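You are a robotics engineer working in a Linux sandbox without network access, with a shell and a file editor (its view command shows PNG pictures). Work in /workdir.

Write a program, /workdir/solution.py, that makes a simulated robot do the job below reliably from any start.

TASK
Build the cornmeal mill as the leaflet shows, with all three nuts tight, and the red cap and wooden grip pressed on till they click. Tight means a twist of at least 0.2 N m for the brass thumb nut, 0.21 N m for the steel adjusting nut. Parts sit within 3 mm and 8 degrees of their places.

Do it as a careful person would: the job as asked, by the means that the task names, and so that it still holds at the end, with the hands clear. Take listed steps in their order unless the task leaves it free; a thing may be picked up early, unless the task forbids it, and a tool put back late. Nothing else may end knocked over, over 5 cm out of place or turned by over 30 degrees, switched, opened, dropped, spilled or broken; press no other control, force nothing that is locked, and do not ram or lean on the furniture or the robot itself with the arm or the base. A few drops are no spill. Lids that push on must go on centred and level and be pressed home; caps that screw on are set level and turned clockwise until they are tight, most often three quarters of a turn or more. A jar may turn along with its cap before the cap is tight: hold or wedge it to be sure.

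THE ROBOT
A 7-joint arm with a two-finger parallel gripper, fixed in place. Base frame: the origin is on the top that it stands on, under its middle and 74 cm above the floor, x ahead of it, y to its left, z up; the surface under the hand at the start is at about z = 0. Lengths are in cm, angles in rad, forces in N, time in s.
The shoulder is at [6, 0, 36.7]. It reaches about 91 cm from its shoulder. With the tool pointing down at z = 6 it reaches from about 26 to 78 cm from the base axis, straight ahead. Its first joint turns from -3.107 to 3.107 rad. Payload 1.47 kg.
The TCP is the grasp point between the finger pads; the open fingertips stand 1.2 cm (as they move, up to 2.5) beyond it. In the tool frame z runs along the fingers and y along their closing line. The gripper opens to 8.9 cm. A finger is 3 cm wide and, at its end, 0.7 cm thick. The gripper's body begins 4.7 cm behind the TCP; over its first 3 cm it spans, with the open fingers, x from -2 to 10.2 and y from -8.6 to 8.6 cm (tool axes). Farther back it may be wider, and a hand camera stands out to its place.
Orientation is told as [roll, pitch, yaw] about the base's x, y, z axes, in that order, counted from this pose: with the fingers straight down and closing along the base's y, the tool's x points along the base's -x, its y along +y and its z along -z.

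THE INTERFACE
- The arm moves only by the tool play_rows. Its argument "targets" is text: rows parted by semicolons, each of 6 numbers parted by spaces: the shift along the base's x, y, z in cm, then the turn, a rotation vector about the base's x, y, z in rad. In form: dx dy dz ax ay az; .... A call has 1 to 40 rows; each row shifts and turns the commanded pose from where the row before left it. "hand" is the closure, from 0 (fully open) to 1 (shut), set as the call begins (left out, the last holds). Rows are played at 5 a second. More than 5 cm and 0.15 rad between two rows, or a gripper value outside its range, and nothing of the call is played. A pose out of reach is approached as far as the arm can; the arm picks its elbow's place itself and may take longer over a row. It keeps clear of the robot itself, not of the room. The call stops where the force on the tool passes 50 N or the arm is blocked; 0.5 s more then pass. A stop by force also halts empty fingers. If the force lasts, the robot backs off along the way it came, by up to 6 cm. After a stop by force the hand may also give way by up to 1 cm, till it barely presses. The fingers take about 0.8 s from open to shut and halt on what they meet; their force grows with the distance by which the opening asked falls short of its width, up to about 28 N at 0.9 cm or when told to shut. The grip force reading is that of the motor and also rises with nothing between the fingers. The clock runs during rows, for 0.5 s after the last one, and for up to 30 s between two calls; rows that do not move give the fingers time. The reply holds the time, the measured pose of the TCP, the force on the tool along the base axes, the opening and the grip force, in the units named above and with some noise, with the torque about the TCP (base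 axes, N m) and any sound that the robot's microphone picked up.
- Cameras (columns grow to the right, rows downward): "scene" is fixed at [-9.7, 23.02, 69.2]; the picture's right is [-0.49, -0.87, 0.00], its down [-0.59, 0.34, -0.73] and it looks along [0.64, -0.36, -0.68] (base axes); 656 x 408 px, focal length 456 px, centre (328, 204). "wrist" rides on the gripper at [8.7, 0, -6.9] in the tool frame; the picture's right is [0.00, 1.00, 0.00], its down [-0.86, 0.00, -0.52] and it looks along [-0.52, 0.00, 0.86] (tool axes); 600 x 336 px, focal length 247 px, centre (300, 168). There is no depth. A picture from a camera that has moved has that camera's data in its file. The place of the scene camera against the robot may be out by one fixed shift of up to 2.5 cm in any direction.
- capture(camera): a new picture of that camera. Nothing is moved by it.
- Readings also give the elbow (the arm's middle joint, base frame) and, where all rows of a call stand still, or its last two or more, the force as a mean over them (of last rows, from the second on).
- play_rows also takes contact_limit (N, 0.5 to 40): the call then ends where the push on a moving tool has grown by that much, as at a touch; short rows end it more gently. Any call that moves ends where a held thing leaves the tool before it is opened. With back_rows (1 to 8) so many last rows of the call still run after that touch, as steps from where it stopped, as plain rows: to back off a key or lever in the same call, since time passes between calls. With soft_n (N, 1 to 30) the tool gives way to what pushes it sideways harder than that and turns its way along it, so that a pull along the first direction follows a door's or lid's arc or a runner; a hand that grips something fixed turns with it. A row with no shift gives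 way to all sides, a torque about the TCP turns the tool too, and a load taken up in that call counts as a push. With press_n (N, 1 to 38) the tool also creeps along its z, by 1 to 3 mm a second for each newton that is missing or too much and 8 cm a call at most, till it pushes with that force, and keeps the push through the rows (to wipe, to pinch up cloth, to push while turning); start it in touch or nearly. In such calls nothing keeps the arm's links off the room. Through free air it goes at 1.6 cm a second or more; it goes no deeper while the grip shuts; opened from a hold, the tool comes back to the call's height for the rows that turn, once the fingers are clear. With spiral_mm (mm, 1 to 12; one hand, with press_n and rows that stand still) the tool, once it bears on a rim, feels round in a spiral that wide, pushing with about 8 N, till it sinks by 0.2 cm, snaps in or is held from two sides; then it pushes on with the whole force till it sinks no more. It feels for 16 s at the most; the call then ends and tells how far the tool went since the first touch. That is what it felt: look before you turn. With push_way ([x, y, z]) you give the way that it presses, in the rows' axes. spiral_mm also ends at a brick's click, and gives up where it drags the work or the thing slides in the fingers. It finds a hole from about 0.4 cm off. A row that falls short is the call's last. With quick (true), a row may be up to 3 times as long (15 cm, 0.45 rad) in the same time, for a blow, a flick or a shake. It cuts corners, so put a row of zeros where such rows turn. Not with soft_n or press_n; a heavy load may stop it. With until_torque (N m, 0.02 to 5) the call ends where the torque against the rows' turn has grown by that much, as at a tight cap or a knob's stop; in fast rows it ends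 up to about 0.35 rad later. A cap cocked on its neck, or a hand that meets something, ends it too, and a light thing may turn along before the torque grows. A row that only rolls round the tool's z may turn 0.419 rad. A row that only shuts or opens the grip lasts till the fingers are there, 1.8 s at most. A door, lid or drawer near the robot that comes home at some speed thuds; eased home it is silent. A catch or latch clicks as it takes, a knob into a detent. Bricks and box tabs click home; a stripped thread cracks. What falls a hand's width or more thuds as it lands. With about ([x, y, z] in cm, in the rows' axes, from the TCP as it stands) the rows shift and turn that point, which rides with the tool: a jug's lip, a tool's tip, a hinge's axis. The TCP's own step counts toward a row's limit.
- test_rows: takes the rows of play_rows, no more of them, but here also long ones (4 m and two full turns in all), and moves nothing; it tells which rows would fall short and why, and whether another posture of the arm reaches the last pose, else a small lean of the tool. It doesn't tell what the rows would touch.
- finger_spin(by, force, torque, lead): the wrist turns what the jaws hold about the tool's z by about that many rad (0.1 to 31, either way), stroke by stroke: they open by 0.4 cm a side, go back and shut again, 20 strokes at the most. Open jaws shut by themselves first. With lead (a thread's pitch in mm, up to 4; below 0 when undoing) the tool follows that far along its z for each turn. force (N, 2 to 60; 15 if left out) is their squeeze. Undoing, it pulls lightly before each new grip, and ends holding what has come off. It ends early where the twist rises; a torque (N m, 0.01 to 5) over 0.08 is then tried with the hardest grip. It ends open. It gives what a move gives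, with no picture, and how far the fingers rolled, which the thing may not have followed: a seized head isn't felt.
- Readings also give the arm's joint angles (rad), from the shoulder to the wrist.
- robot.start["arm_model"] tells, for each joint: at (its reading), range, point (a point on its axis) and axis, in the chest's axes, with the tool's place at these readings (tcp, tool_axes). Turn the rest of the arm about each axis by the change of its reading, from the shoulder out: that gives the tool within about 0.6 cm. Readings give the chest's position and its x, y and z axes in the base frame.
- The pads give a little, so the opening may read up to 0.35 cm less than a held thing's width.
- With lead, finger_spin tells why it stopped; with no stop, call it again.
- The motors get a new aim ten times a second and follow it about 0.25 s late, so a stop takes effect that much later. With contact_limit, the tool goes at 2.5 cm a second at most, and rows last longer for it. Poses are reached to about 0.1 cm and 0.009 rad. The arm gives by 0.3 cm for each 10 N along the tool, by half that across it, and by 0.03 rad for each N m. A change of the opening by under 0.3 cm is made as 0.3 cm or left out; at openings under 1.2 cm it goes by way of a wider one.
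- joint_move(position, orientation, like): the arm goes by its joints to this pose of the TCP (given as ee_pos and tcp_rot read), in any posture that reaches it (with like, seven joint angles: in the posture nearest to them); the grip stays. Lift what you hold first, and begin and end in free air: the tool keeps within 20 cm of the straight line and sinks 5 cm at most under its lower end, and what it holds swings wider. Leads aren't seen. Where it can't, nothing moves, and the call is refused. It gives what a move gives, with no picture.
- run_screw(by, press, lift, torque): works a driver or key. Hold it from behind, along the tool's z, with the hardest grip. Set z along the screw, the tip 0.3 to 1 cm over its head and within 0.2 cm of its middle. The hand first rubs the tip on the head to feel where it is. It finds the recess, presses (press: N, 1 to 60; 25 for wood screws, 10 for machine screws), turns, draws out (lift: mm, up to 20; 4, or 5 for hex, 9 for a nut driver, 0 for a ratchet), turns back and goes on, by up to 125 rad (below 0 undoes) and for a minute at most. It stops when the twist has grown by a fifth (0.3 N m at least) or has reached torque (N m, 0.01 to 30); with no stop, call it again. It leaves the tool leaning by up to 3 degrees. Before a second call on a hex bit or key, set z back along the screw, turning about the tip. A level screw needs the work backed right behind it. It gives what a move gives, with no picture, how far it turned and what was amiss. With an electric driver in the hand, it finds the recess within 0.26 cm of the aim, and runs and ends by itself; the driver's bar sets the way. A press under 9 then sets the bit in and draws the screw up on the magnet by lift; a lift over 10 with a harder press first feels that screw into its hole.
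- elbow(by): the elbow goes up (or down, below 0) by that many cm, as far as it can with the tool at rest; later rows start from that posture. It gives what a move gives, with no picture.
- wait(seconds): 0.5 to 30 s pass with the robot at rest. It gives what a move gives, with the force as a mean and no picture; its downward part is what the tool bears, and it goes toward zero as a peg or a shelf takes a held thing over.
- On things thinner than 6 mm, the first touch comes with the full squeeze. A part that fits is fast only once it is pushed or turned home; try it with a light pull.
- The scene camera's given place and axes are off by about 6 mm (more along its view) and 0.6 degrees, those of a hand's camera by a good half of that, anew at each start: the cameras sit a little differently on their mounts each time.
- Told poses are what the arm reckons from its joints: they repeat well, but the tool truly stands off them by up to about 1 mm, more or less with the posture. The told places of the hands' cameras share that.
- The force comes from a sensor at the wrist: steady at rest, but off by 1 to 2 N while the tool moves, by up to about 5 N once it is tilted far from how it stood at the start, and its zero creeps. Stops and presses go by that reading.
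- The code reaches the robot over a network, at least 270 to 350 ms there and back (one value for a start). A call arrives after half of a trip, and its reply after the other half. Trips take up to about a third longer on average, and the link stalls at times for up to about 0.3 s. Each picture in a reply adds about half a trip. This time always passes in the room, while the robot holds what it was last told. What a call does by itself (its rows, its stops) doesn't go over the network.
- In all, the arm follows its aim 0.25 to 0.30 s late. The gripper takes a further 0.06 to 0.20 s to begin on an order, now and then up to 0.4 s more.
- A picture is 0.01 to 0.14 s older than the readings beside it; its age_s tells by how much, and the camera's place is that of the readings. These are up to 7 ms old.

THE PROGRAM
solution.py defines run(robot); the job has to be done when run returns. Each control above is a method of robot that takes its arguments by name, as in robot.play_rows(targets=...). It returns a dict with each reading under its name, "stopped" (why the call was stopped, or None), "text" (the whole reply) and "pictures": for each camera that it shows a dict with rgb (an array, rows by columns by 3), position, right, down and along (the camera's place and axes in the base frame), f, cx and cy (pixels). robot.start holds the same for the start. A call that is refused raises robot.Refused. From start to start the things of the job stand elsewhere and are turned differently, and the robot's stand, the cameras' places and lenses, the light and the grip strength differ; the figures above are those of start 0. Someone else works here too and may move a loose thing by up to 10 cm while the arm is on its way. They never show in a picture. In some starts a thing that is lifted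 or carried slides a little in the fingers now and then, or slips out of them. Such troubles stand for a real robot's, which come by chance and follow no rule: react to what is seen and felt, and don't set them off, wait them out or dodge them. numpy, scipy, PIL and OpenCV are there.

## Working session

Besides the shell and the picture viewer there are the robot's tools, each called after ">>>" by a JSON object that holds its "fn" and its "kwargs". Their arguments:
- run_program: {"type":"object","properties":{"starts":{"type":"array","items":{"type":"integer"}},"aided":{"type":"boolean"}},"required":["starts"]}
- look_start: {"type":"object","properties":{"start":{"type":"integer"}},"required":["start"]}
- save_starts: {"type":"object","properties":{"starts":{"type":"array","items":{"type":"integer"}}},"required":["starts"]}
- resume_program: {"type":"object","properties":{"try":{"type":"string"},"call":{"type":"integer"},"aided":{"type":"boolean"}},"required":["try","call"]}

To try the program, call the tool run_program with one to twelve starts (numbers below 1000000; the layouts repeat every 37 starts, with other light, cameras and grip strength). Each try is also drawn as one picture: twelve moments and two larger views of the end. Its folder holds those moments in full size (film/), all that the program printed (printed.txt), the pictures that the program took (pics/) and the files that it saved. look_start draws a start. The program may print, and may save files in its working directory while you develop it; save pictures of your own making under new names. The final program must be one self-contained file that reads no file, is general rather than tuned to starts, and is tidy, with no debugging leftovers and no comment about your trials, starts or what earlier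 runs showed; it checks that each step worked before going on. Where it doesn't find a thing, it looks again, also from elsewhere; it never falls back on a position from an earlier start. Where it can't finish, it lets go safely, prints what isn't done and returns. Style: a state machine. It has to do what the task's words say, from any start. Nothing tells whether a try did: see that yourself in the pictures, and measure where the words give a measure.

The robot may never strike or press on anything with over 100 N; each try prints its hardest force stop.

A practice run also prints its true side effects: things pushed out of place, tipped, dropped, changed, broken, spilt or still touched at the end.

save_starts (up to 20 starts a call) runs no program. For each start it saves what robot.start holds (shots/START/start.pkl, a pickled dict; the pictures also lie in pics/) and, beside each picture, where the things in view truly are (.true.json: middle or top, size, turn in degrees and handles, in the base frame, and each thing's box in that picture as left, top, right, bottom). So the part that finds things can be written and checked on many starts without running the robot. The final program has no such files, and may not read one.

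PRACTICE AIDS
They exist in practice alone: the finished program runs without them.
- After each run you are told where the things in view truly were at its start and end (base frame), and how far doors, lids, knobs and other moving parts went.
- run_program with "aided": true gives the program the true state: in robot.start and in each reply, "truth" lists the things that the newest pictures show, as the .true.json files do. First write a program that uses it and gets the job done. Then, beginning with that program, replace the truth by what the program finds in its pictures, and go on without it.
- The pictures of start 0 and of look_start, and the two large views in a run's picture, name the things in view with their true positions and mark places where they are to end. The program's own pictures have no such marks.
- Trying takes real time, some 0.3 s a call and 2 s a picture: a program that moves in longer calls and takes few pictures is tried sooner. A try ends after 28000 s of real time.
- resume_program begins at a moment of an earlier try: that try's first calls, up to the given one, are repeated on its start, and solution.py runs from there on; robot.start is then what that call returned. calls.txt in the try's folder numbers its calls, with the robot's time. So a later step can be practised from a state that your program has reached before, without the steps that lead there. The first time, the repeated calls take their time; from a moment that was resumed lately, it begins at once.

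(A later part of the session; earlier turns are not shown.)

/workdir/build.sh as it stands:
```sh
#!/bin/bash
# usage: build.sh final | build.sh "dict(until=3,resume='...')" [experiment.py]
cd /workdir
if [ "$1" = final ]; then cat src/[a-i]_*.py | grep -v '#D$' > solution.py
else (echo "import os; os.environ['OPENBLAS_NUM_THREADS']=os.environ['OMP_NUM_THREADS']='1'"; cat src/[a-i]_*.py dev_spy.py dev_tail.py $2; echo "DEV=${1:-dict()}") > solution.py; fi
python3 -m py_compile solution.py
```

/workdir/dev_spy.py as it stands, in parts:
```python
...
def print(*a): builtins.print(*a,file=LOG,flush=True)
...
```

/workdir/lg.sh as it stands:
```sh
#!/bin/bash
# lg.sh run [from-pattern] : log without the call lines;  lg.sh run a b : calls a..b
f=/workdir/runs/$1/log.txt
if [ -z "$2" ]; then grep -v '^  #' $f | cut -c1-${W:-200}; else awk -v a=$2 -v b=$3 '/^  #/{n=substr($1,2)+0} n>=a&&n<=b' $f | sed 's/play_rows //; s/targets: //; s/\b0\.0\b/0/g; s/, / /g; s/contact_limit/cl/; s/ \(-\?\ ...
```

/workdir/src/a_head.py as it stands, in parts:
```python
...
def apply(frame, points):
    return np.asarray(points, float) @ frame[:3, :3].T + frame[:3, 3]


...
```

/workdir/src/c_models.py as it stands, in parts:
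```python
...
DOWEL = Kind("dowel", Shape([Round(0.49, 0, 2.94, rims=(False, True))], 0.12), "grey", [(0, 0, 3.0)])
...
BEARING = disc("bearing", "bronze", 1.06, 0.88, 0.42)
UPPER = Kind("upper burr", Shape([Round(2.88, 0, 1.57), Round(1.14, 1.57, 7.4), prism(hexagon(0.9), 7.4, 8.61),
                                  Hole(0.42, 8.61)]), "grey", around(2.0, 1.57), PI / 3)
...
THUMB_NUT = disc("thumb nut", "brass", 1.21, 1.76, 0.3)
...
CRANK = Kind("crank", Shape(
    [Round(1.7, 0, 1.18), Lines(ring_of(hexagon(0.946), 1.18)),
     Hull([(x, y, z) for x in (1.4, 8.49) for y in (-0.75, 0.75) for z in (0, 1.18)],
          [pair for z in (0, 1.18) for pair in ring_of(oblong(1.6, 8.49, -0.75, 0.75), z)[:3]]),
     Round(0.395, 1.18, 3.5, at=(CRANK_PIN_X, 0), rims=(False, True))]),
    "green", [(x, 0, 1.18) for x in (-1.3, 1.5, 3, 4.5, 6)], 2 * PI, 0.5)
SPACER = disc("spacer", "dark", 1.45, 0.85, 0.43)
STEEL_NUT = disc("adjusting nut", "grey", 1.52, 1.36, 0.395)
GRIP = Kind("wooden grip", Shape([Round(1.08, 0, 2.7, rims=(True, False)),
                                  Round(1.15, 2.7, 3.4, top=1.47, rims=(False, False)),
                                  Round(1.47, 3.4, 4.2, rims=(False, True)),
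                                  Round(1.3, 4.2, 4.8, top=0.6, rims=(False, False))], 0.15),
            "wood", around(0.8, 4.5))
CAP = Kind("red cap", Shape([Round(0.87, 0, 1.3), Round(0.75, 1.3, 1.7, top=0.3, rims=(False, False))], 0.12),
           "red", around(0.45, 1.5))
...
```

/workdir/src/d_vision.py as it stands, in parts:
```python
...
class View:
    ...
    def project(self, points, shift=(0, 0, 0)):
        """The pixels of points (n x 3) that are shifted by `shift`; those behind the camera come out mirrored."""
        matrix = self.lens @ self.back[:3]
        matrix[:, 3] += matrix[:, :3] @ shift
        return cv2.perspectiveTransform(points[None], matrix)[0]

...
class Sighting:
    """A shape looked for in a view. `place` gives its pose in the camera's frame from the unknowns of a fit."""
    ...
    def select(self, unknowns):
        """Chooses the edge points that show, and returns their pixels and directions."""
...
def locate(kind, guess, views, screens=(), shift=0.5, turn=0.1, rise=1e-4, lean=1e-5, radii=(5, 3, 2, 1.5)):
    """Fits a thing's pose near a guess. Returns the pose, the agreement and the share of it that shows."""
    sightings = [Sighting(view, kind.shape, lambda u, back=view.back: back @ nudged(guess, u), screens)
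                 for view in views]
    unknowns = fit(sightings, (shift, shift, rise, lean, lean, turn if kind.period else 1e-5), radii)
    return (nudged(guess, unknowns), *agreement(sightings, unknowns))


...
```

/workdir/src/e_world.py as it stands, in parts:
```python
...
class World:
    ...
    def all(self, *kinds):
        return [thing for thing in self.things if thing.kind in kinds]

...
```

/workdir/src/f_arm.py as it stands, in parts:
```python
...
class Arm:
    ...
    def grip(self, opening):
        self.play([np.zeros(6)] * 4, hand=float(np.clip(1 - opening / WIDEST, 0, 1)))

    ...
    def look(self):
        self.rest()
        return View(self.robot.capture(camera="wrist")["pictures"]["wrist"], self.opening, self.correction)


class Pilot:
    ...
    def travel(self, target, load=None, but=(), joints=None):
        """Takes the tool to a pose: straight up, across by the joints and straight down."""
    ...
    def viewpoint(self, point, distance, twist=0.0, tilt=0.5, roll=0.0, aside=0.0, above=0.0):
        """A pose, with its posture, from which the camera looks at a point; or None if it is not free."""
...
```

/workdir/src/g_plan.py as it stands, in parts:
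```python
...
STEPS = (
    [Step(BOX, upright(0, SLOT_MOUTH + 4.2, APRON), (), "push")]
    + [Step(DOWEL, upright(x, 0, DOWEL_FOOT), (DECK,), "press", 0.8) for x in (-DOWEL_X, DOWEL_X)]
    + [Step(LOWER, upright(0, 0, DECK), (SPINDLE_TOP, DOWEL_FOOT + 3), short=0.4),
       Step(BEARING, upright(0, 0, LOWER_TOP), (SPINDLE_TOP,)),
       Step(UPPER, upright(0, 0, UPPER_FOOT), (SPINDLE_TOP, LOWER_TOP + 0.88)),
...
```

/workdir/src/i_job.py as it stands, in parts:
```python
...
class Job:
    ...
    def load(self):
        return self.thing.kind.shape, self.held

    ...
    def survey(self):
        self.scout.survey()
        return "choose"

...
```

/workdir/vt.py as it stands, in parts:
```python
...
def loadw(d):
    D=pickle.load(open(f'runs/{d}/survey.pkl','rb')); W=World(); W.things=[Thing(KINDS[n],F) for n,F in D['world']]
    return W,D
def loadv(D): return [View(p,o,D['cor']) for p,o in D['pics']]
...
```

>>> {"fn": "run_program", "kwargs": {"starts": [0,1,4,5,6,7], "aided": true}}

```text
start 0: the program ran to its end; ended at 450 s after 244 calls; force stops 0; side effects: none; picture: runs/031_start0/film.png
truly, at the start (base frame, cm): cornmeal mill base middle [55.3, -7.3, 10.3], turned -55.0 degrees; meal scoop box middle [36.2, 0.3, 1.8], turned -46.0 degrees; steel dowel middle [39.4, 24.1, 2.2], turned -46.0 degrees; steel dowel middle [42.9, 20.5, 2.2], turned -46.0 degrees; lower grinding burr middle [34.0, 18.2, 1.3], turned -46.0 degrees; bronze bearing middle [39.3, 12.8, 0.9], turned -46.0 degrees; upper grinding burr middle [48.2, 11.5, 4.7], turned -46.0 degrees; green burr housing middle [80.3, -18.0, 3.3], turned -45.0 degrees; cream hopper middle [78.3, -30.9, 2.5], turned -45.0 degrees; green crank middle [65.8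, -34.1, 2.2], turned 146.0 degrees; black spacer middle [23.3, 8.4, 0.9], turned -46.0 degrees; brass thumb nut middle [28.3, 13.3, 1.3], turned -46.0 degrees; brass thumb nut middle [33.2, 8.3, 1.3], turned -46.0 degrees; steel adjusting nut middle [26.3, 2.4, 1.1], turned 155.0 degrees; red spindle cap middle [63.3, -25.8, 1.3], turned -45.0 degrees; wooden crank grip middle [69.3, -21.2, 2.8], turned -45.0 degrees
truly, at the end (base frame, cm): cornmeal mill base middle [55.3, -7.3, 10.3], turned -55.0 degrees; meal scoop box middle [53.9, -8.3, 2.6], turned -55.0 degrees; lower grinding burr middle [56.8, -6.3, 7.1], turned 124.0 degrees; bronze bearing middle [39.1, 12.8, 0.9], turned -41.0 degrees; upper grinding burr middle [48.2, 11.5, 4.7], turned -46.0 degrees; green burr housing middle [80.3, -18.0, 3.3], turned -45.0 degrees; cream hopper middle [78.3, -30.9, 2.5], turned -45.0 degrees; green crank middle [65.8, -34.1, 2.2], turned 146.0 degrees; black spacer middle [23.3, 8.4, 0.9], turned -46.0 degrees; brass thumb nut middle [28.3, 13.3, 1.3], turned -46.0 degrees; brass thumb nut middle [33.2, 8.3, 1.3], turned -46.0 degrees; steel adjusting nut middle [26.3, 2.4, 1.1], turned 155.0 degrees; red spindle cap middle [63.3, -25.8, 1.3], turned -45.0 degrees; wooden crank grip middle [69.3, -21.2, 2.8], turned -45.0 degrees; speckled enamel tray middle [36.7, 10.4, 0.8], turned -46.0 degrees; mill leaflet middle [74.1, 10.4, 13.3], turned -45.0 degrees

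start 1: the program ran to its end; ended at 1750 s after 922 calls; force stops 0; side effects: none; picture: runs/031_start1/film.png
truly, at the start (base frame, cm): cornmeal mill base middle [43.0, 29.7, 10.3], turned 2.0 degrees; meal scoop box middle [25.8, 26.6, 1.8], turned 0.0 degrees; steel dowel middle [11.0, 45.5, 2.2], turned 0.0 degrees; steel dowel middle [16.0, 45.5, 2.2], turned 0.0 degrees; lower grinding burr middle [11.5, 37.5, 1.3], turned 0.0 degrees; bronze bearing middle [19.0, 37.5, 0.9], turned 0.0 degrees; upper grinding burr middle [26.2, 43.0, 4.7], turned 0.0 degrees; green burr housing middle [69.5, 44.0, 3.3], turned 0.0 degrees; cream hopper middle [77.2, 33.5, 2.5], turned 0.0 degrees; green crank middle [74.0, 22.8, 2.2], turned 0.0 degrees; black spacer middle [20.7, 6.1, 0.5], turned -34.0 degrees; brass thumb nut middle [11.0, 30.0, 1.3], turned 0.0 degrees; brass thumb nut middle [18.0, 30.0, 1.3], turned 0.0 degrees; steel adjusting nut middle [18.0, 23.0, 1.1], turned 0.0 degrees; red spindle cap middle [63.0, 26.5, 1.3], turned 0.0 degrees; wooden crank grip middle [64.0, 34.0, 2.8], turned 0.0 degrees
truly, at the end (base frame, cm): cornmeal mill base middle [43.0, 29.7, 10.3], turned 2.0 degrees; meal scoop box middle [43.1, 28.1, 2.6], turned 2.0 degrees; upper grinding burr middle [43.0, 31.5, 12.4], turned 3.0 degrees; green burr housing middle [43.0, 31.5, 9.1], turned 2.0 degrees; cream hopper middle [42.9, 31.6, 13.1], turned -14.0 degrees; green crank middle [46.5, 31.4, 17.4], turned 0.0 degrees; black spacer middle [42.9, 31.5, 17.2], turned -7.0 degrees; brass thumb nut middle [50.5, 31.7, 7.8], turned -175.0 degrees; brass thumb nut middle [35.5, 31.3, 7.8], turned 76.0 degrees; steel adjusting nut middle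 [43.0, 31.5, 18.4], turned 10.0 degrees; red spindle cap middle [43.0, 31.5, 20.4], turned 16.0 degrees; wooden crank grip middle [50.5, 31.4, 19.2], turned 2.0 degrees; mill leaflet middle [45.0, 59.8, 13.3], turned 0.0 degrees; speckled enamel tray middle [19.0, 34.0, 0.8], turned 0.0 degrees; pale yellow enamel tray middle [71.0, 34.0, 0.6], turned 0.0 degrees

start 4: the program ran to its end; ended at 1441 s after 772 calls; force stops 0; side effects: mill grip is still touched; picture: runs/031_start4/film.png
truly, at the start (base frame, cm): cornmeal mill base middle [50.5, 31.0, 10.3], turned -113.0 degrees; meal scoop box middle [30.8, 26.6, 1.8], turned 0.0 degrees; steel dowel middle [16.0, 45.5, 2.2], turned 0.0 degrees; steel dowel middle [21.0, 45.5, 2.2], turned 0.0 degrees; lower grinding burr middle [16.5, 37.5, 1.3], turned 0.0 degrees; bronze bearing middle [24.0, 37.5, 0.9], turned 0.0 degrees; upper grinding burr middle [31.2, 43.0, 4.7], turned 0.0 degrees; green burr housing middle [74.8, 43.9, 3.3], turned 0.0 degrees; cream hopper middle [82.5, 33.4, 2.5], turned 0.0 degrees; green crank middle [79.0, 12.2, 1.8], turned -178.0 degrees; black spacer middle [24.0, 11.9, 0.5], turned -171.0 degrees; brass thumb nut middle [16.0, 30.0, 1.3], turned 0.0 degrees; brass thumb nut middle [23.0, 30.0, 1.3], turned 0.0 degrees; steel adjusting nut middle [23.0, 23.0, 1.1], turned 0.0 degrees; red spindle cap middle [68.3, 26.3, 1.3], turned 0.0 degrees; wooden crank grip middle [69.3, 33.8, 2.8], turned 0.0 degrees
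truly, at the end (base frame, cm): cornmeal mill base middle [50.5, 31.0, 10.3], turned -113.0 degrees; upper grinding burr middle [52.1, 30.2, 12.4], turned 9.0 degrees; green burr housing middle [52.1, 30.2, 9.1], turned -113.0 degrees; cream hopper middle [52.1, 30.2, 13.1], turned 66.0 degrees; green crank middle [50.7, 27.0, 17.4], turned -114.0 degrees; brass thumb nut middle [49.1, 23.4, 7.8], turned -80.0 degrees; brass thumb nut middle [55.1, 37.2, 7.8], turned 125.0 degrees; red spindle cap middle [68.3, 26.3, 1.3], turned 0.0 degrees; wooden crank grip middle [69.3, 33.9, 5.3], turned 0.0 degrees; pale yellow enamel tray middle [76.3, 33.9, 0.6], turned 0.0 degrees; mill leaflet middle [50.0, 59.7, 13.3], turned 0.0 degrees

start 5: the program ran to its end; ended at 608 s after 300 calls; force stops 0; side effects: none; picture: runs/031_start5/film.png
truly, at the start (base frame, cm): cornmeal mill base middle [48.4, 34.5, 10.3], turned 0.0 degrees; meal scoop box middle [30.8, 26.6, 1.8], turned 0.0 degrees; steel dowel middle [21.0, 45.5, 2.2], turned 0.0 degrees; lower grinding burr middle [16.5, 37.5, 1.3], turned 0.0 degrees; bronze bearing middle [24.0, 37.5, 0.9], turned 0.0 degrees; upper grinding burr middle [31.2, 43.0, 4.7], turned 0.0 degrees; green burr housing middle [76.4, 42.7, 3.3], turned -6.0 degrees; cream hopper middle [83.1, 31.5, 2.5], turned -6.0 degrees; green crank middle [79.1, 21.5, 2.2], turned -180.0 degrees; black spacer middle [21.0, 23.6, 0.9], turned -12.0 degrees; brass thumb nut middle [16.0, 30.0, 1.3], turned 0.0 degrees; brass thumb nut middle [23.0, 30.0, 1.3], turned 0.0 degrees; steel adjusting nut middle [25.9, 13.5, 0.7], turned 33.0 degrees; red spindle cap middle [68.3, 25.9, 1.3], turned -6.0 degrees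; wooden crank grip middle [70.0, 33.3, 2.8], turned -6.0 degrees
truly, at the end (base frame, cm): cornmeal mill base middle [48.4, 34.6, 10.3], turned 0.0 degrees; meal scoop box middle [48.5, 32.9, 2.6], turned 0.0 degrees; lower grinding burr middle [48.5, 36.3, 7.1], turned 1.0 degrees; upper grinding burr middle [48.4, 36.2, 12.4], turned -114.0 degrees; green burr housing middle [76.7, 43.6, 3.3], turned 3.0 degrees; cream hopper middle [83.1, 31.5, 2.5], turned -6.0 degrees; green crank middle [79.1, 21.5, 2.2], turned -180.0 degrees; black spacer middle [21.0, 23.6, 0.9], turned -12.0 degrees; brass thumb nut middle [16.0, 30.0, 1.3], turned 0.0 degrees; brass thumb nut middle [23.0, 30.0, 1.3], turned 0.0 degrees; steel adjusting nut middle [25.9, 13.5, 0.7], turned 33.0 degrees; red spindle cap middle [68.3, 25.9, 1.3], turned -6.0 degrees; wooden crank grip middle [70.0, 33.3, 2.8], turned -6.0 degrees; pale yellow enamel tray middle [76.9, 32.6, 0.6], turned -6.0 degrees; mill leaflet middle [50.0, 59.7, 13.3], turned 0.0 degrees

start 6: the program ran to its end; ended at 398 s after 202 calls; force stops 0; side effects: none; picture: runs/031_start6/film.png
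truly, at the start (base frame, cm): cornmeal mill base middle [54.7, -6.6, 10.3], turned -44.0 degrees; meal scoop box middle [36.1, 0.2, 1.8], turned -47.0 degrees; steel dowel middle [40.0, 23.9, 2.2], turned -47.0 degrees; steel dowel middle [43.4, 20.2, 2.2], turned -47.0 degrees; lower grinding burr middle [34.5, 18.1, 1.3], turned -47.0 degrees; bronze bearing middle [39.5, 12.6, 0.9], turned -47.0 degrees; upper grinding burr middle [48.4, 11.0, 4.7], turned -47.0 degrees; green burr housing middle [80.3, -18.0, 3.3], turned -45.0 degrees; cream hopper middle [78.3, -30.9, 2.5], turned -45.0 degrees; green crank middle [68.5, -36.2, 2.2], turned -45.0 degrees; black spacer middle [22.1, -4.7, 0.5], turned 135.0 degrees; brass thumb nut middle [28.6, 13.4, 1.3], turned -47.0 degrees; brass thumb nut middle [33.3, 8.2, 1.3], turned -47.0 degrees; steel adjusting nut middle [28.2, 3.5, 1.1], turned -47.0 degrees; red spindle cap middle [63.3, -25.8, 1.3], turned -45.0 degrees; wooden crank grip middle [69.3, -21.2, 2.8], turned -45.0 degrees
truly, at the end (base frame, cm): cornmeal mill base middle [54.7, -6.6, 10.3], turned -44.0 degrees; meal scoop box middle [53.6, -7.8, 2.6], turned -44.0 degrees; steel dowel middle [57.2, -6.6, 6.3], turned -119.0 degrees; steel dowel middle [54.7, -4.1, 6.3], turned 46.0 degrees; lower grinding burr middle [36.1, 20.7, 1.3], turned -46.0 degrees; bronze bearing middle [39.5, 12.6, 0.9], turned -47.0 degrees; upper grinding burr middle [48.4, 11.0, 4.7], turned -47.0 degrees; green burr housing middle [80.3, -18.0, 3.3], turned -45.0 degrees; cream hopper middle [78.3, -30.9, 2.5], turned -45.0 degrees; green crank middle [68.5, -36.2, 2.2], turned -45.0 degrees; black spacer middle [22.1, -4.7, 0.5], turned 135.0 degrees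; brass thumb nut middle [28.6, 13.4, 1.3], turned -47.0 degrees; brass thumb nut middle [33.3, 8.2, 1.3], turned -47.0 degrees; steel adjusting nut middle [28.2, 3.5, 1.1], turned -47.0 degrees; red spindle cap middle [63.3, -25.8, 1.3], turned -45.0 degrees; wooden crank grip middle [69.3, -21.2, 2.8], turned -45.0 degrees

start 7: the program ran to its end; ended at 2 s after 2 calls; force stops 0; side effects: none; picture: runs/031_start7/film.png
truly, at the start (base frame, cm): cornmeal mill base middle [58.0, -10.9, 10.3], turned -39.0 degrees; meal scoop box middle [37.1, -6.5, 1.8], turned -45.0 degrees; steel dowel middle [40.0, 17.3, 2.2], turned -45.0 degrees; steel dowel middle [43.5, 13.8, 2.2], turned -45.0 degrees; lower grinding burr middle [34.6, 11.3, 1.3], turned -45.0 degrees; bronze bearing middle [40.0, 6.0, 0.9], turned -45.0 degrees; upper grinding burr middle [48.9, 4.8, 4.7], turned -45.0 degrees; green burr housing middle [80.3, -25.1, 3.3], turned -45.0 degrees; cream hopper middle [78.3, -38.0, 2.5], turned -45.0 degrees; green crank middle [53.0, -52.3, 1.8], turned -1.0 degrees; black spacer middle [23.2, -13.2, 0.5], turned -117.0 degrees; brass thumb nut middle [29.0, 6.4, 1.3], turned -45.0 degrees; brass thumb nut middle [33.9, 1.4, 1.3], turned -45.0 degrees; steel adjusting nut middle [26.9, -2.9, 1.1], turned 106.0 degrees; red spindle cap middle [63.3, -32.9, 1.3], turned -45.0 degrees; wooden crank grip middle [69.3, -28.3, 2.8], turned -45.0 degrees
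truly, at the end (base frame, cm): cornmeal mill base middle [58.0, -10.9, 10.3], turned -39.0 degrees; meal scoop box middle [37.1, -6.5, 1.8], turned -45.0 degrees; steel dowel middle [40.0, 17.3, 2.2], turned -45.0 degrees; steel dowel middle [43.5, 13.8, 2.2], turned -45.0 degrees; lower grinding burr middle [34.6, 11.3, 1.3], turned -45.0 degrees; bronze bearing middle [40.0, 6.0, 0.9], turned -45.0 degrees; upper grinding burr middle [48.9, 4.8, 4.7], turned -45.0 degrees; green burr housing middle [80.3, -25.1, 3.3], turned -45.0 degrees; cream hopper middle [78.3, -38.0, 2.5], turned -45.0 degrees; green crank middle [53.0, -52.3, 1.8], turned -1.0 degrees; black spacer middle [23.2, -13.2, 0.5], turned -117.0 degrees; brass thumb nut middle [29.0, 6.4, 1.3], turned -45.0 degrees; brass thumb nut middle [33.9, 1.4, 1.3], turned -45.0 degrees; steel adjusting nut middle [26.9, -2.9, 1.1], turned 106.0 degrees; red spindle cap middle [63.3, -32.9, 1.3], turned -45.0 degrees; wooden crank grip middle [69.3, -28.3, 2.8], turned -45.0 degrees
```

```bash
cd /workdir; for s in 0 4 5 6 7; do echo "--- $s"; ./lg.sh 031_start$s | tail -14 | cut -c1-170; done
```

```text
--- 0
aim: the arm was stopped on its way (stopped in row 5: the held thing left the tool; the commanded pose is now the measured one)
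Traceback (most recent call last):
  File "solution.py", line 1552, in sight
    self.carry(spot)
    ~~~~~~~~~~^^^^^^
  File "solution.py", line 1520, in carry
    self.pilot.travel(frame @ inv(self.held), self.load, (self.thing,))
    ~~~~~~~~~~~~~~~~~^^^^^^^^^^^^^^^^^^^^^^^^^^^^^^^^^^^^^^^^^^^^^^^^^^
  File "solution.py", line 1063, in travel
    raise Setback(f"the arm was stopped on its way ({stopped})")
<run_path>.Setback: the arm was stopped on its way (stopped in row 5: the held thing left the tool; the commanded pose is now the measured one)

saved 244 cpu 39
cpu 39
--- 4
aim: there is no clear way
Traceback (most recent call last):
  File "solution.py", line 1552, in sight
    self.carry(spot)
    ~~~~~~~~~~^^^^^^
  File "solution.py", line 1520, in carry
    self.pilot.travel(frame @ inv(self.held), self.load, (self.thing,))
    ~~~~~~~~~~~~~~~~~^^^^^^^^^^^^^^^^^^^^^^^^^^^^^^^^^^^^^^^^^^^^^^^^^^
  File "solution.py", line 1055, in travel
    raise Setback("there is no clear way")
<run_path>.Setback: there is no clear way

saved 772 cpu 53
cpu 53
--- 5
aim: the arm was stopped on its way (stopped in row 5: the held thing left the tool; the commanded pose is now the measured one)
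Traceback (most recent call last):
  File "solution.py", line 1552, in sight
    self.carry(spot)
    ~~~~~~~~~~^^^^^^
  File "solution.py", line 1520, in carry
    self.pilot.travel(frame @ inv(self.held), self.load, (self.thing,))
    ~~~~~~~~~~~~~~~~~^^^^^^^^^^^^^^^^^^^^^^^^^^^^^^^^^^^^^^^^^^^^^^^^^^
  File "solution.py", line 1063, in travel
    raise Setback(f"the arm was stopped on its way ({stopped})")
<run_path>.Setback: the arm was stopped on its way (stopped in row 5: the held thing left the tool; the commanded pose is now the measured one)

saved 300 cpu 42
cpu 42
--- 6
== grasp lower burr
grasp: the fingers met something on their way to the lower burr
Traceback (most recent call last):
  File "solution.py", line 1803, in run
    else: job.run(state)
          ~~~~~~~^^^^^^^
  File "solution.py", line 1444, in run
    state = getattr(self, state)()
  File "solution.py", line 1506, in grasp
    raise Setback(f"the fingers met something on their way to the {thing.kind.name}")
<run_path>.Setback: the fingers met something on their way to the lower burr

saved 202 cpu 31
cpu 31
--- 7

Traceback (most recent call last):
  File "solution.py", line 1346, in view_from
    self.pilot.travel(pose(place, hand_axes(heading + PI, tilt)))
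    ~~~~~~~~~~~~~~~~~^^^^^^^^^^^^^^^^^^^^^^^^^^^^^^^^^^^^^^^^^^^^
  File "solution.py", line 1060, in travel
    stopped = stopped or arm.swing(forward(posture)[0], posture)
                         ~~~~~~~~~^^^^^^^^^^^^^^^^^^^^^^^^^^^^^^
  File "solution.py", line 952, in swing
    raise Setback(f"a move was refused ({refusal})") from refusal
<run_path>.Setback: a move was refused (it found no way there; nothing moved)

saved 2 cpu 1
cpu 1
```

```bash
cd /workdir; W=300 ./lg.sh 031_start0 236 244; echo; W=300 ./lg.sh 031_start5 292 300; echo; W=300 ./lg.sh 031_start6 197 202; W=300 ./lg.sh 031_start7 1 2; python3 -c "
import pickle
D=pickle.load(open('runs/031_start7/survey.pkl','rb')); print({k:v for k,v in D['start'].items() if k in('ee_pos','tcp_rot','joint angles','elbow')})
import glob
for f in sorted(glob.glob('shots/*/start.pkl')):
    S=pickle.load(open(f,'rb')); print(f.split('/')[1],S['ee_pos'],S['tcp_rot'],S['joint angles'])
"
```

```text
  #236 t435.8 wait {seconds: .5} -> [38.82 13.13 9.42] [-0.002 .602 2.091] F [0 .2 -.1] M [-0.03 -.03 -.03] o 3.52 0    
  #237 capture
confirm bearing .88 [ .078 -.007  .   ] -6.23945339839338e-13
== grasp bearing
  #238 t439.0 {(5 [0.078 -.007 -4.52]) cl: 6} -> [38.93 13.19 4.92] [-0.002 .602 2.091] F [0 .2 0] M [-0.02 -.02 -.03] o 3.52 0    
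  #239 t440.8 {(5 [0 0 -1.48]) cl: 5} -> [38.91 13.18 3.47] [-0.002 .602 2.093] F [0 .2 -.2] M [-0.03 -.04 -.02] o 3.52 .1    
  #240 t442.9 {(4 [0 0 0]) hand: 1.0} -> [38.91 13.18 3.48] [-0.002 .602 2.093] F [0 .3 .2] M [-0.05 -.02 -.03] o 2.12 27.0    || bearing[39.2 12.8 .9] y-46 t0 z0.4
  #241 t444.2 wait {seconds: .5} -> [38.91 13.18 3.48] [-0.002 .602 2.093] F [0 .1 .2] M [-0.03 -.04 -.02] o 2.12 27.9    
  #242 capture
measure [-0.006  .01   .01   .   ] (0.7453217099794986 .8198198198198198)
held [-0.004 -.005 -.032] [-0.001 -.002 -.001]
  #243 t446.5 {(5 [0 0 2.5])} -> [38.89 13.15 5.95] [-0.002 .602 2.091] F [-0.2 .2 -.4] M [-0.04 -.05 -.03] o 2.12 27.4    || bearing[39.2 12.8 3.3] y-46 t0 z2.9
== aim bearing
saved 243 cpu 38
  #244 t449.7 {(7 [-0.067 -.022 20.969 -.001 -.001 -.001])} -> [38.84 13.15 18.35] [-0.002 .6 2.093] F [-0.2 0 -.3] M [-0.02 -.05 -.01] o 0 21.5  stopped in row 5: the held thing left the tool; the commanded pose is now the measured one  || bearing[39.1 12.8 .9] y-41 t0 z0.4
aim: the arm was stopped on its way (stopped in row 5: the held thing left the tool; the commanded pose is now the measured one)
Traceback (most recent call last):
  File "solution.py" line 1552 in sight
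    self.carry(spot)
    ~~~~~~~~~~^^^^^^
  File "solution.py" line 1520 in carry
    self.pilot.travel(frame @ inv(self.held) self.load (self.thing,))
    ~~~~~~~~~~~~~~~~~^^^^^^^^^^^^^^^^^^^^^^^^^^^^^^^^^^^^^^^^^^^^^^^^^^
  File "solution.py" line 1063 in travel
    raise Setback(f"the arm was stopped on its way ({stopped})")
<run_path>.Setback: the arm was stopped on its way (stopped in row 5: the held thing left the tool; the commanded pose is now the measured one)

saved 244 cpu 39
cpu 39

  #292 t593.0 wait {seconds: .5} -> [75.81 42.79 13.42] [0 .601 -2.976] F [0.7 -1.0 -1.0] M [0.15 -.01 .09] o 6.56 0    
  #293 capture
confirm housing .78 [-0.01 -.05  .  ] .000712174801667409
== grasp housing
  #294 t595.9 {(4 [-0.01 -.051 -3.5 0 0 .001]) cl: 6} -> [75.84 42.65 9.94] [0 .601 -2.976] F [0.4 -1.2 -1.3] M [0.17 -.06 .09] o 6.56 0    
  #295 t598.6 {(9 [0 0 -2.5]) cl: 5} -> [75.79 42.7 7.44] [0 .601 -2.976] F [0.8 -.9 -.7] M [0.14 .03 .08] o 6.56 0    
  #296 t600.8 {(4 [0 0 0]) hand: 1.0} -> [75.79 42.68 7.42] [0 .601 -2.976] F [0.5 -1.7 .3] M [0.16 .1 .09] o 5.16 28.4    || housing[76.4 42.8 3.3] y-5 t0 z0.4
  #297 t602.2 wait {seconds: .5} -> [75.79 42.67 7.42] [0 .601 -2.976] F [1.3 -.7 -.5] M [0.16 .11 .03] o 5.16 27.7    
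  #298 capture
measure [ .032 -.003  .077  .001] (0.7715476010064253 .8310249307479224)
held [ .048  .    -.024] [ .  . -.]
  #299 t605.0 {(5 [0 0 2.5])} -> [75.85 42.69 9.88] [0 .601 -2.976] F [0.3 -1.0 -2.7] M [0.14 -.01 .08] o 5.16 28.3    || housing[76.5 42.8 5.8] y-5 t0 z2.9
== aim housing
saved 299 cpu 41
  #300 t607.6 {(7 [-0.04 .069 20.97 0 .001 -0])} -> [75.77 42.64 22.15] [0 .601 -2.976] F [0.8 -.6 -.4] M [0.08 .05 .06] o 0 16.8  stopped in row 5: the held thing left the tool; the commanded pose is now the measured one  || housing[76.7 43.6 3.3] y3 t0 z0.4
aim: the arm was stopped on its way (stopped in row 5: the held thing left the tool; the commanded pose is now the measured one)
Traceback (most recent call last):
  File "solution.py" line 1552 in sight
    self.carry(spot)
    ~~~~~~~~~~^^^^^^
  File "solution.py" line 1520 in carry
    self.pilot.travel(frame @ inv(self.held) self.load (self.thing,))
    ~~~~~~~~~~~~~~~~~^^^^^^^^^^^^^^^^^^^^^^^^^^^^^^^^^^^^^^^^^^^^^^^^^^
  File "solution.py" line 1063 in travel
    raise Setback(f"the arm was stopped on its way ({stopped})")
<run_path>.Setback: the arm was stopped on its way (stopped in row 5: the held thing left the tool; the commanded pose is now the measured one)

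saved 300 cpu 42
cpu 42

  #197 t388.7 joint_move {like: [0.86 -.09 .03 2.34 -.47 1.32 2.46]} -> [34.22 18.71 27.25] [-0.004 .599 1.791] F [0.4 .6 -.3] M [-0.1 .06 -.05] o 6.67 0 [0.773 -.094 .113 2.342 -.468 1.316 2.45]   
  #198 t391.1 {(7 [-0 -0 -18.0])} -> [34.24 18.69 9.22] [0 .6 1.791] F [0.2 .5 -.1] M [-0.07 .04 -.04] o 6.67 .1    
  #199 t392.6 wait {seconds: .5} -> [34.24 18.69 9.25] [0 .599 1.791] F [0.1 .6 -.2] M [-0.09 .03 -.04] o 6.67 0    
  #200 capture
confirm lower burr .82 [ .065 -.041  .   ] -.00019863525140983995
== grasp lower burr
  #201 t395.7 {(4 [0.066 -.041 -3.63 0 0 -0]) cl: 6} -> [34.34 18.64 5.59] [0 .6 1.791] F [0.2 .4 0] M [-0.05 .04 -.03] o 6.67 0    || burr[36.1 20.7 1.3] y-46 t0 z0.4
  #202 t397.7 {(8 [0 0 -2.37]) cl: 5} -> [34.35 18.65 4.64] [-0.004 .599 1.791] F [-0.3 .6 2.3] M [-0.02 -.02 -.04] o 6.73 .4  stopped in row 6: the force on the tool changed by as much as was asked; the commanded pose now lies on the row's line as far along as the tool got  
grasp: the fingers met something on their way to the lower burr
Traceback (most recent call last):
  File "solution.py" line 1803 in run
    else: job.run(state)
          ~~~~~~~^^^^^^^
  File "solution.py" line 1444 in run
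    state = getattr(self state)()
  File "solution.py" line 1506 in grasp
    raise Setback(f"the fingers met something on their way to the {thing.kind.name}")
<run_path>.Setback: the fingers met something on their way to the lower burr

saved 202 cpu 31
cpu 31
  #1 t1.5 {(1 [0 0 1.57]) hand: 1.0} -> [45.49 -8.32 35.02] [-0.002 0 .002] F [0.1 0 -.1] M [0 .01 0] o 0 20.3    
  #2 joint_move {'position': [41.440937433086745 7.647858418976128 41.6035905346824] 'orientation': [-0.14761709656823674 -.015695288047495426 1.3608139218287922] 'like': [-0.8347012026754 -.7995073221110981 .7572958014873603 2.269546956849915 .5419978973638421 1.3751048055191768 1.4985743390309736]
survey: a move was refused (it found no way there; nothing moved)
Traceback (most recent call last):
  File "solution.py" line 1762 in call
    try: x=getattr(s.r,name)(**k)
           ~~~~~~~~~~~~~~~~~^^^^^
Refused: it found no way there; nothing moved

The above exception was the direct cause of the following exception:

Traceback (most recent call last):
  File "solution.py" line 1346 in view_from
    self.pilot.travel(pose(place hand_axes(heading + PI tilt)))
    ~~~~~~~~~~~~~~~~~^^^^^^^^^^^^^^^^^^^^^^^^^^^^^^^^^^^^^^^^^^^^
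  File "solution.py" line 1060 in travel
    stopped = stopped or arm.swing(forward(posture)[0] posture)
                         ~~~~~~~~~^^^^^^^^^^^^^^^^^^^^^^^^^^^^^^
  File "solution.py" line 952 in swing
    raise Setback(f"a move was refused ({refusal})") from refusal
<run_path>.Setback: a move was refused (it found no way there; nothing moved)

saved 2 cpu 1
cpu 1
{'ee_pos': [45.52, -8.3, 33.43], 'tcp_rot': [0.0, 0.0, 0.002], 'joint angles': [-1.756, -0.937, 1.166, 2.183, 0.838, 1.491, 2.239], 'elbow': [14.81, 21.1, 55.69]}
0 [46.63, 9.67, 33.52] [-0.002, 0.0, 0.0] [1.627, -0.588, -1.183, 2.173, -0.571, 1.271, -2.442]
1 [7.12, 37.22, 33.96] [0.002, 0.0, 0.0] [1.421, -0.339, 0.11, 2.342, 0.04, 1.133, -1.635]
11 [14.69, 36.32, 32.73] [0.0, 0.0, -0.002] [1.211, -0.325, 0.113, 2.367, 0.04, 1.096, -1.84]
12 [43.98, 30.31, 28.73] [0.002, 0.0, -0.003] [0.454, 0.096, 0.225, 2.047, -0.024, 1.0, -2.447]
13 [38.11, 8.99, 36.07] [0.0, 0.0, 0.0] [1.107, -0.649, -0.67, 2.386, -0.398, 1.314, -2.491]
14 [46.22, 2.69, 28.26] [0.0, 0.0, 0.0] [1.368, -0.504, -1.197, 2.328, -0.536, 1.077, -2.648]
15 [46.11, -26.97, 26.85] [0.0, 0.0, 0.0] [-0.911, 0.115, 0.328, 2.087, -0.047, 0.946, 2.585]
16 [45.44, 28.09, 28.29] [0.001, 0.0, 0.0] [0.33, 0.098, 0.297, 2.061, -0.033, 0.986, -2.498]
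17 [42.0, 33.02, 35.0] [0.0, -0.001, 0.0] [0.627, 0.047, 0.119, 1.92, -0.007, 1.175, -2.395]
18 [46.3, -1.29, 30.96] [0.0, 0.0, 0.0] [1.508, 1.065, -1.943, 2.222, 0.953, 1.529, 2.344]
19 [28.98, 38.16, 30.21] [0.0, 0.0, -0.002] [0.916, -0.052, 0.11, 2.175, 0.007, 1.019, -2.117]
2 [42.39, 32.49, 37.27] [0.0, 0.0, 0.0] [0.602, 0.035, 0.129, 1.869, -0.005, 1.237, -2.409]
4 [18.09, 34.8, 26.54] [0.0, 0.0, -0.002] [1.119, -0.26, 0.115, 2.498, 0.038, 0.902, -1.934]
5 [45.99, 5.17, 29.36] [0.0, 0.0, 0.0] [1.503, -0.621, -1.216, 2.297, -0.635, 1.171, -2.503]
6 [40.62, 13.9, 29.38] [0.0, 0.0, 0.0] [1.344, -0.461, -0.887, 2.417, -0.405, 1.065, -2.426]
7 [45.52, -8.3, 33.43] [0.0, 0.0, 0.002] [-1.756, -0.937, 1.166, 2.183, 0.838, 1.491, 2.239]
8 [26.09, 42.9, 28.69] [0.0, 0.0, 0.0] [1.026, 0.056, 0.108, 2.094, -0.007, 0.991, -2.004]
9 [44.78, 14.8, 31.96] [-0.002, 0.0, 0.0] [1.721, -0.545, -1.187, 2.217, -0.541, 1.204, -2.337]
```

```bash
cd /workdir && for s in 1 4; do echo "--- $s"; ./lg.sh 031_start$s | grep -E "^(track|lowered|spiral|pressed|twists|check|rider|== aim|== park)" | sed -E 's/\(([-0-9.]{4})[0-9]*, ([-0-9.]{4})[0-9]*\)/(\1)/g; s/(\.[0-9]{3})[0-9e-]+/\1/g; s/  +/ /g; s/\b0\././g' | tr '\n' ' ' | sed 's/== aim/\n/g' | cut -c1-330; done; python3 -c "
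import pickle,glob
print([[round(v) for v in pickle.load(open(f,'rb'))['pictures']['scene']['position']] for f in sorted(glob.glob('shots/*/start.pkl'))])"; ls runs/031_start4/st_7*
```

```text
--- 1
track [ .05 .003 -.011 -. -.034 -.002] (.64) (.60) check .61 .29 [ .087 .164 -.094] -.013 
 dowel track [ .075 -. .011 .001 -.102 -. ] (.34) (.25) lowered True 1.05 [-.018 .055] [-2.6 -1.5 11.4] pressed False [-.036 .004 .136] check .66 .24 [ .029 .181 -.001] .306 
 dowel track [-.043 -.001 -.057 .001 .052 -. ] (.35) (.26) lowered True 1.43 [ .013 -.052] [-.1 -1.6 13.8] spiral [-.365 .059 .889] pressed False [ .145 -.134 .104] check .54 .67 [-.055 -.056 -.038] .414 
 lower burr track [-.128 -.005 .061 -. -.014 -. ] (.79) (.77) lowered False .58 [-.028 .103] [-.1 1. -3.5] check .86 .78 [-.007 .061 -.119] .008 
 bearing track [-.138 -.001 .251 . -.122 . ] (.76) (.71) lowered True .05 [ .008 -.02 ] [-.8 .3 -.2] check .84 .83 [.055 .042 .283] .353 
 upper burr track [ .194 -.001 -.127 -. -.014 -.002] (.55) (.54) lowered True -.04 [-.023 .008] [-.9 .4 -3.9] check .73 .93 [ .049 -.03 -.079] -.019 
 housing track [ .08 -.003 -.075 .001 .002 -.002] (.75) (.74) lowered False -.05 [-.03 .056] [-.8 -.8 -1.2] check .76 .97 [-.014 .011 .108] .001 
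 thumb nut track [-.347 -.003 .191 -. -.166 -. ] (.39) (.28) lowered True .68 [-.048 .001] [-.7 -.8 -.9] twists [.28 .29 .29 .3 .35] .098 check .71 1.0 [-.105 .015 .288] -.012 
 thumb nut track [-.109 .002 -.157 .002 .006 . ] (.432, 1.0) (-.0) lowered True 1.53 [.06 .02] [-.3 -.1 . ] twists [.23 .23 .25 .29 .33] .903 check .74 1.0 [.038 .04 .223] .228 
 hopper track [-.059 -.009 .042 .009 .005 . ] (.74) (.73) rider .76 [ .002 .001 -. ] .001 lowered True .0 [.013 .031] [-.7 .4 -.1] check .87 .93 [-.081 .058 .033] -.264 
 crank track [-.021 .003 -.034 -.003 -.002 .004] (.65) (.67) rider .0 [. . .] .0 lowered True .02 [ .037 -.016] [-1.8 . -.2] check .58 .97 [ .138 -.01 .225] .001 
 spacer track [-.037 -.002 -.024 . .007 -.001] (.75) (.69) lowered True .01 [.003 .029] [-1.4 .2 .2] check .73 .89 [.066 .119 .241] -.476 == park adjusting nut 
 adjusting nut track [ .05 -.005 -.076 . .012 -. ] (.54) (.55) lowered True .77 [.025 .003] [-1.7 . -.6] twists [.23 .27 .28 .32 .33] .220 check .84 .93 [-.074 .029 .239] .337 
 wooden grip track [ .167 .004 -.144 . -.038 -. ] (.48) (.41) rider .46 [-.035 -.077 . ] -.007 lowered True 2.4 [.034 .001] [-1.6 .4 . ] spiral [ .051 -.113 .126] pressed True [ .007 -.037 -.018] check .68 .88 [ .073 -.281 .018] -.002 
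 red cap track [-.09 -. -.034 . .083 -. ] (.51) (.32) lowered True .09 [-.045 -.031] [-2.1 -.1 -.7] pressed True [ .003 .048 -.037] check .81 .8 [-.025 .074 .024] .262 
--- 4
track [ .076 . -.091 -. .013 -. ] (.66) (.66) check .64 .34 [-.004 .052 -.02 ] .001 
 dowel track [-.094 -. -.077 -. .036 . ] (.36) (.31) lowered True .89 [-.023 .014] [ 1.3 2.8 10.4] pressed False [-.033 -.024 .096] check .68 .66 [ .02 .03 -.085] -.425 
 dowel track [-.077 -. -.055 . .05 -. ] (.28) (.29) lowered False .83 [.005 .006] [-.2 -.2 .1] pressed False [.018 .017 .111] check .49 .24 [ .018 -.072 .009] -.044 
 lower burr track [-.111 -.006 .106 .002 -.031 -.001] (.83) (.84) lowered False .55 [ .002 -.02 ] [ 1.3 .8 -3. ] check .79 .75 [ .02 -.027 -.207] .064 
 bearing track [-.052 -.004 .165 -. -.096 .001] (.75) (.67) lowered True .06 [ .02 -.004] [-.2 -.3 .6] check .83 .83 [.028 .037 .06 ] -.332 
 upper burr track [ .139 -. -.095 -.001 -.01 -.001] (.52) (.52) lowered True -.01 [-.004 .005] [-.1 .7 -2.4] check .72 .93 [ .037 -.002 -.092] -.002 
 housing track [ .034 -.003 -.055 .003 .003 .002] (.72) (.72) lowered True .03 [-.012 -.036] [ .2 -.2 -2.4] check .69 .85 [.087 .026 .115] .000 
 thumb nut track [ .004 -.009 -.009 -. . -. ] (.38) (.38) lowered True .61 [.027 .042] [.3 .1 .3] twists [.27 .27 .28 .34 .36] .030 check .65 1.0 [-.103 -.052 .279] -.209 
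 thumb nut track [-.204 -.006 .18 .002 -.134 . ] (.36) (.30) lowered True .69 [-.043 .098] [-.2 -.8 .1] twists [.26 .28 .29 .31 .35] .101 check .75 1.0 [.059 .05 .231] .286 
 hopper track [ .048 .02 -.032 -. -.016 . ] (.66) (.62) rider .7 [-.036 -.086 . ] .005 lowered True .0 [.054 .09 ] [ .6 -.2 .7] check .83 .9 [.025 .085 .043] .136 
 crank track [-.033 -.009 .067 -.004 -.019 .012] (.64) (.66) rider .32 [ .025 -.025 -. ] -.006 lowered True .07 [.027 .009] [ . -.9 .1] check .67 .95 [ .19 .064 -.184] .049 
 spacer track [-.021 -.007 .003 -. .028 -.001] (.72) (.68) lowered True .03 [.023 .001] [. . 1.] check .71 .88 [-.028 -.018 .085] .096 
 adjusting nut track [ .069 -.005 -.107 . .007 -. ] (.70) (.70) lowered True .73 [-.021 .002] [ .1 -.5 .9] twists [.25 .27 .29 .31 .34] .182 check .8 .93 [-.101 .036 .151] .407 
 wooden grip 
[[-10, 23, 69], [107, -16, 62], [109, -21, 76], [75, -74, 86], [61, -81, 73], [77, -83, 63], [47, -94, 66], [105, -31, 63], [64, -98, 109], [99, -9, 83], [116, -18, 61], [36, -15, 104], [128, -21, 107], [104, -15, 76], [85, -80, 61], [68, -79, 90], [119, -7, 72], [114, -29, 62]]
runs/031_start4/st_762.pkl
runs/031_start4/st_772.pkl
```

```bash
cd /workdir && cat mont.py && cat > w1.py <<'EOF'
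exec(open('vt.py').read())
import sys
def tagged(run):
    W,D=loadw(run); V=loadv(D)
    return [(v,t) for v,t in zip(V,D['tags'])]
def crop(view,kind,F,size=380,over=True,pad=1.25):
    uv=view.project(apply(F,kind.shape.skin)); c=(uv.min(0)+uv.max(0))/2; h=max(16,(uv.max(0)-uv.min(0)).max()/2*pad)
    sc=size/(2*h); M=np.array([[sc,0,size/2-sc*(c[0]-.5)-.5],[0,sc,size/2-sc*(c[1]-.5)-.5]])
    im=cv2.warpAffine(view.image[:,:,::-1].clip(0,255).astype(np.uint8),M,(size,size),flags=cv2.INTER_CUBIC)
    if over:
        s=Sighting(view,kind.shape,lambda u:view.back@F); uv,_=s.select(0)
        for p in (uv-c)*sc+size/2-.5: cv2.circle(im,tuple((p*16).astype(int)),18,(255,0,255),-1,cv2.LINE_AA,4)
    return im
def grid(ims,n,path):
    while len(ims)%n: ims.append(np.zeros_like(ims[0]))
    cv2.imwrite(path,np.vstack([np.hstack(ims[i:i+n]) for i in range(0,len(ims),n)]))
EOF
python3 - <<'EOF'
exec(open('/workdir/w1.py').read())
T=tagged('031_start1'); ims=[]
for done in (1,4,7,11,12,13,14,5):
    v,t=[(v,t) for v,t in T if t['done']==done and t['state']=='approach'][-1]
    k=STEPS[done].kind; F=locate(k,t['frame'],[v])[0]
    ims.append(crop(v,k,F,330))
grid(ims,4,'v/a.png')
EOF
```

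```text
import cv2,glob,numpy as np,sys,os
def mont(fs,cols=3,out='v/a.png',sc=1,crop=None,flip=False):
    ims=[]
    for f in fs:
        im=cv2.imread(f) if isinstance(f,str) else f
        if crop: im=im[crop[1]:crop[3],crop[0]:crop[2]]
        if flip: im=im[::-1,::-1]
        im=cv2.resize(im,None,fx=sc,fy=sc,interpolation=cv2.INTER_CUBIC if sc>=1 else cv2.INTER_AREA)
        if isinstance(f,str): cv2.putText(im,os.path.basename(f)[:-4],(3,14),0,.5,(255,0,255),1)
        ims.append(im)
    h=max(i.shape[0] for i in ims); w=max(i.shape[1] for i in ims)
    rows=(len(ims)+cols-1)//cols
    M=np.zeros((rows*h,cols*w,3),np.uint8)
    for i,im in enumerate(ims): M[i//cols*h:i//cols*h+im.shape[0],i%cols*w:i%cols*w+im.shape[1]]=im
    cv2.imwrite(out,M)
```

View /workdir/v/a.png

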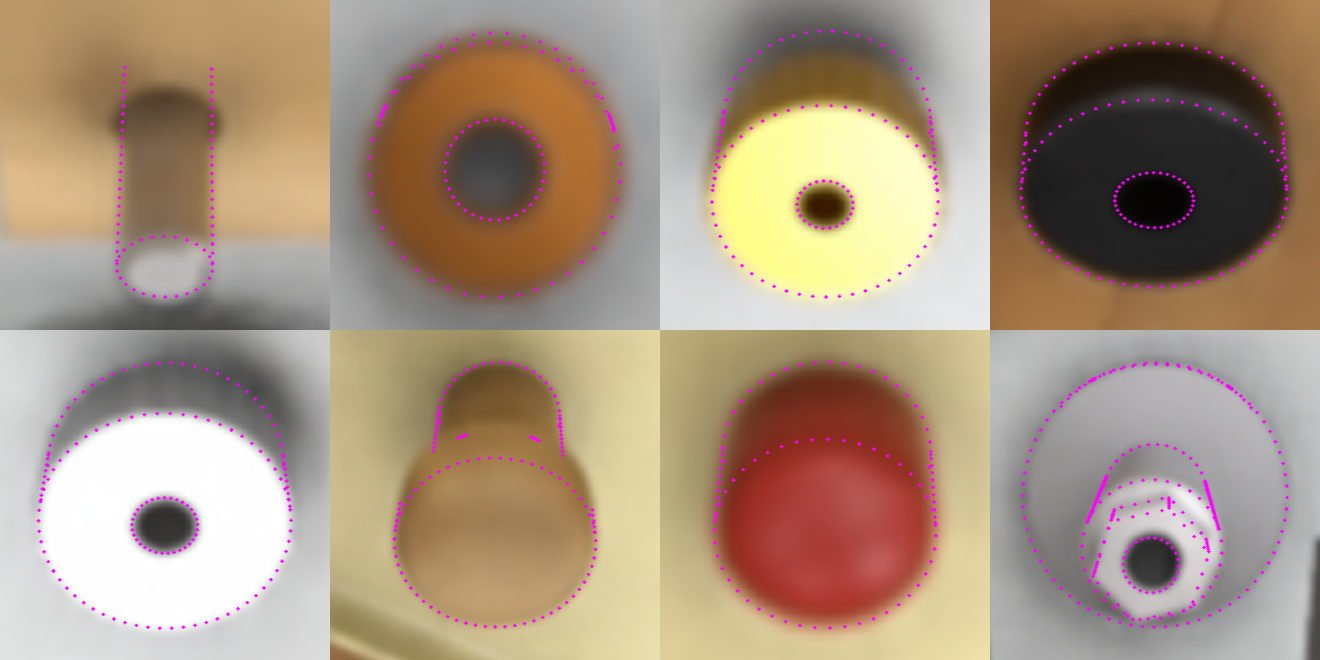

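```bash
cd /workdir && ls runs/031_start1/st_* runs/031_start4/st_* runs/031_start0/st_* | sed 's/.*start//; s/.pkl//; s/\/st_/:/' | sort -t: -k1,1n -k2,2n | tr '\n' ' '; cat > x2.py <<'EOF'
def experiment(job):
    job.arm.grip(8.9)
    for kind in (THUMB_NUT,STEEL_NUT,SPACER,BEARING,UPPER,DOWEL,GRIP,CAP,CRANK):
        job.thing=job.world.all(kind)[-1]; job.arm.robot.state='shape:'+kind.name
        p=apply(job.thing.frame,kind.shape.middle); n=0
        for twist in (0,1.2,-1.2,2.2,-2.2,0.6,-0.6):
            for d,tilt in ((12,-0.65),(12,-0.45),(14,-0.6),(14,-0.4),(16,-0.55),(13,-0.2),(16,-0.3),(14,0.0),(15,0.3),(16,0.6)):
                spot=job.pilot.viewpoint(p,d,twist,tilt,0,0,0)
                if spot:
                    try: job.pilot.travel(spot[0],joints=spot[1]); job.arm.look(); n+=1; print(kind.name,twist,d,tilt)
                    except Setback as e: print('setback',e)
                    break
            if n>=3: break
EOF
```

```text
0:50 0:84 0:96 0:104 0:114 0:140 0:152 0:159 0:169 0:197 0:209 0:220 0:231 0:243 0:244 1:50 1:85 1:97 1:105 1:115 1:143 1:149 1:154 1:164 1:171 1:181 1:207 1:219 1:230 1:240 1:252 1:264 1:273 1:286 1:292 1:302 1:308 1:318 1:326 1:339 1:351 1:359 1:362 1:487 1:492 1:498 1:504 1:510 1:516 1:528 1:535 1:537 1:635 1:645 1:652 1:663 1:675 1:682 1:693 1:704 1:711 1:720 1:739 1:750 1:757 1:760 1:842 1:853 1:860 1:865 1:879 1:891 1:898 1:904 1:922 4:50 4:89 4:101 4:107 4:116 4:144 4:156 4:164 4:169 4:191 4:203 4:210 4:220 4:233 4:244 4:253 4:266 4:271 4:281 4:293 4:302 4:315 4:327 4:337 4:340 4:437 4:447 4:454 4:457 4:580 4:592 4:599 4:610 4:620 4:627 4:638 4:649 4:656 4:665 4:676 4:683 4:686 4:762 4:772 
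```

```bash
cd /workdir && ./build.sh "dict(resume='/workdir/runs/031_start4/st_50.pkl')" x2.py
```

```text
(no output)
```

>>> {"fn": "resume_program", "kwargs": {"try": "031_start4", "call": 50, "aided": true}}

```text
start 4: the program ran to its end; ended at 251 s after 103 calls; force stops 0; side effects: none; picture: runs/032_start4/film.png
truly, at the start (base frame, cm): cornmeal mill base middle [50.5, 31.0, 10.3], turned -113.0 degrees; meal scoop box middle [30.8, 26.6, 1.8], turned 0.0 degrees; steel dowel middle [16.0, 45.5, 2.2], turned 0.0 degrees; steel dowel middle [21.0, 45.5, 2.2], turned 0.0 degrees; lower grinding burr middle [16.5, 37.5, 1.3], turned 0.0 degrees; bronze bearing middle [24.0, 37.5, 0.9], turned 0.0 degrees; upper grinding burr middle [31.2, 43.0, 4.7], turned 0.0 degrees; green burr housing middle [74.8, 43.9, 3.3], turned 0.0 degrees; cream hopper middle [82.5, 33.4, 2.5], turned 0.0 degrees; green crank middle [79.0, 12.2, 1.8], turned -178.0 degrees; black spacer middle [24.0, 11.9, 0.5], turned -171.0 degrees; brass thumb nut middle [16.0, 30.0, 1.3], turned 0.0 degrees; brass thumb nut middle [23.0, 30.0, 1.3], turned 0.0 degrees; steel adjusting nut middle [23.0, 23.0, 1.1], turned 0.0 degrees; red spindle cap middle [68.3, 26.3, 1.3], turned 0.0 degrees; wooden crank grip middle [69.3, 33.8, 2.8], turned 0.0 degrees
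truly, at the end (base frame, cm): cornmeal mill base middle [50.5, 31.0, 10.3], turned -113.0 degrees; meal scoop box middle [30.8, 26.6, 1.8], turned 0.0 degrees; lower grinding burr middle [16.5, 37.5, 1.3], turned 0.0 degrees; bronze bearing middle [24.0, 37.5, 0.9], turned 0.0 degrees; upper grinding burr middle [31.2, 43.0, 4.7], turned 0.0 degrees; green burr housing middle [74.8, 43.9, 3.3], turned 0.0 degrees; cream hopper middle [82.5, 33.4, 2.5], turned 0.0 degrees; green crank middle [79.0, 12.2, 1.8], turned -178.0 degrees; black spacer middle [24.0, 11.9, 0.5], turned -171.0 degrees; brass thumb nut middle [16.0, 30.0, 1.3], turned 0.0 degrees; brass thumb nut middle [23.0, 30.0, 1.3], turned 0.0 degrees; steel adjusting nut middle [23.0, 23.0, 1.1], turned 0.0 degrees; red spindle cap middle [68.3, 26.3, 1.3], turned 0.0 degrees; wooden crank grip middle [69.3, 33.8, 2.8], turned 0.0 degrees; pale yellow enamel tray middle [76.3, 33.9, 0.6], turned 0.0 degrees
```

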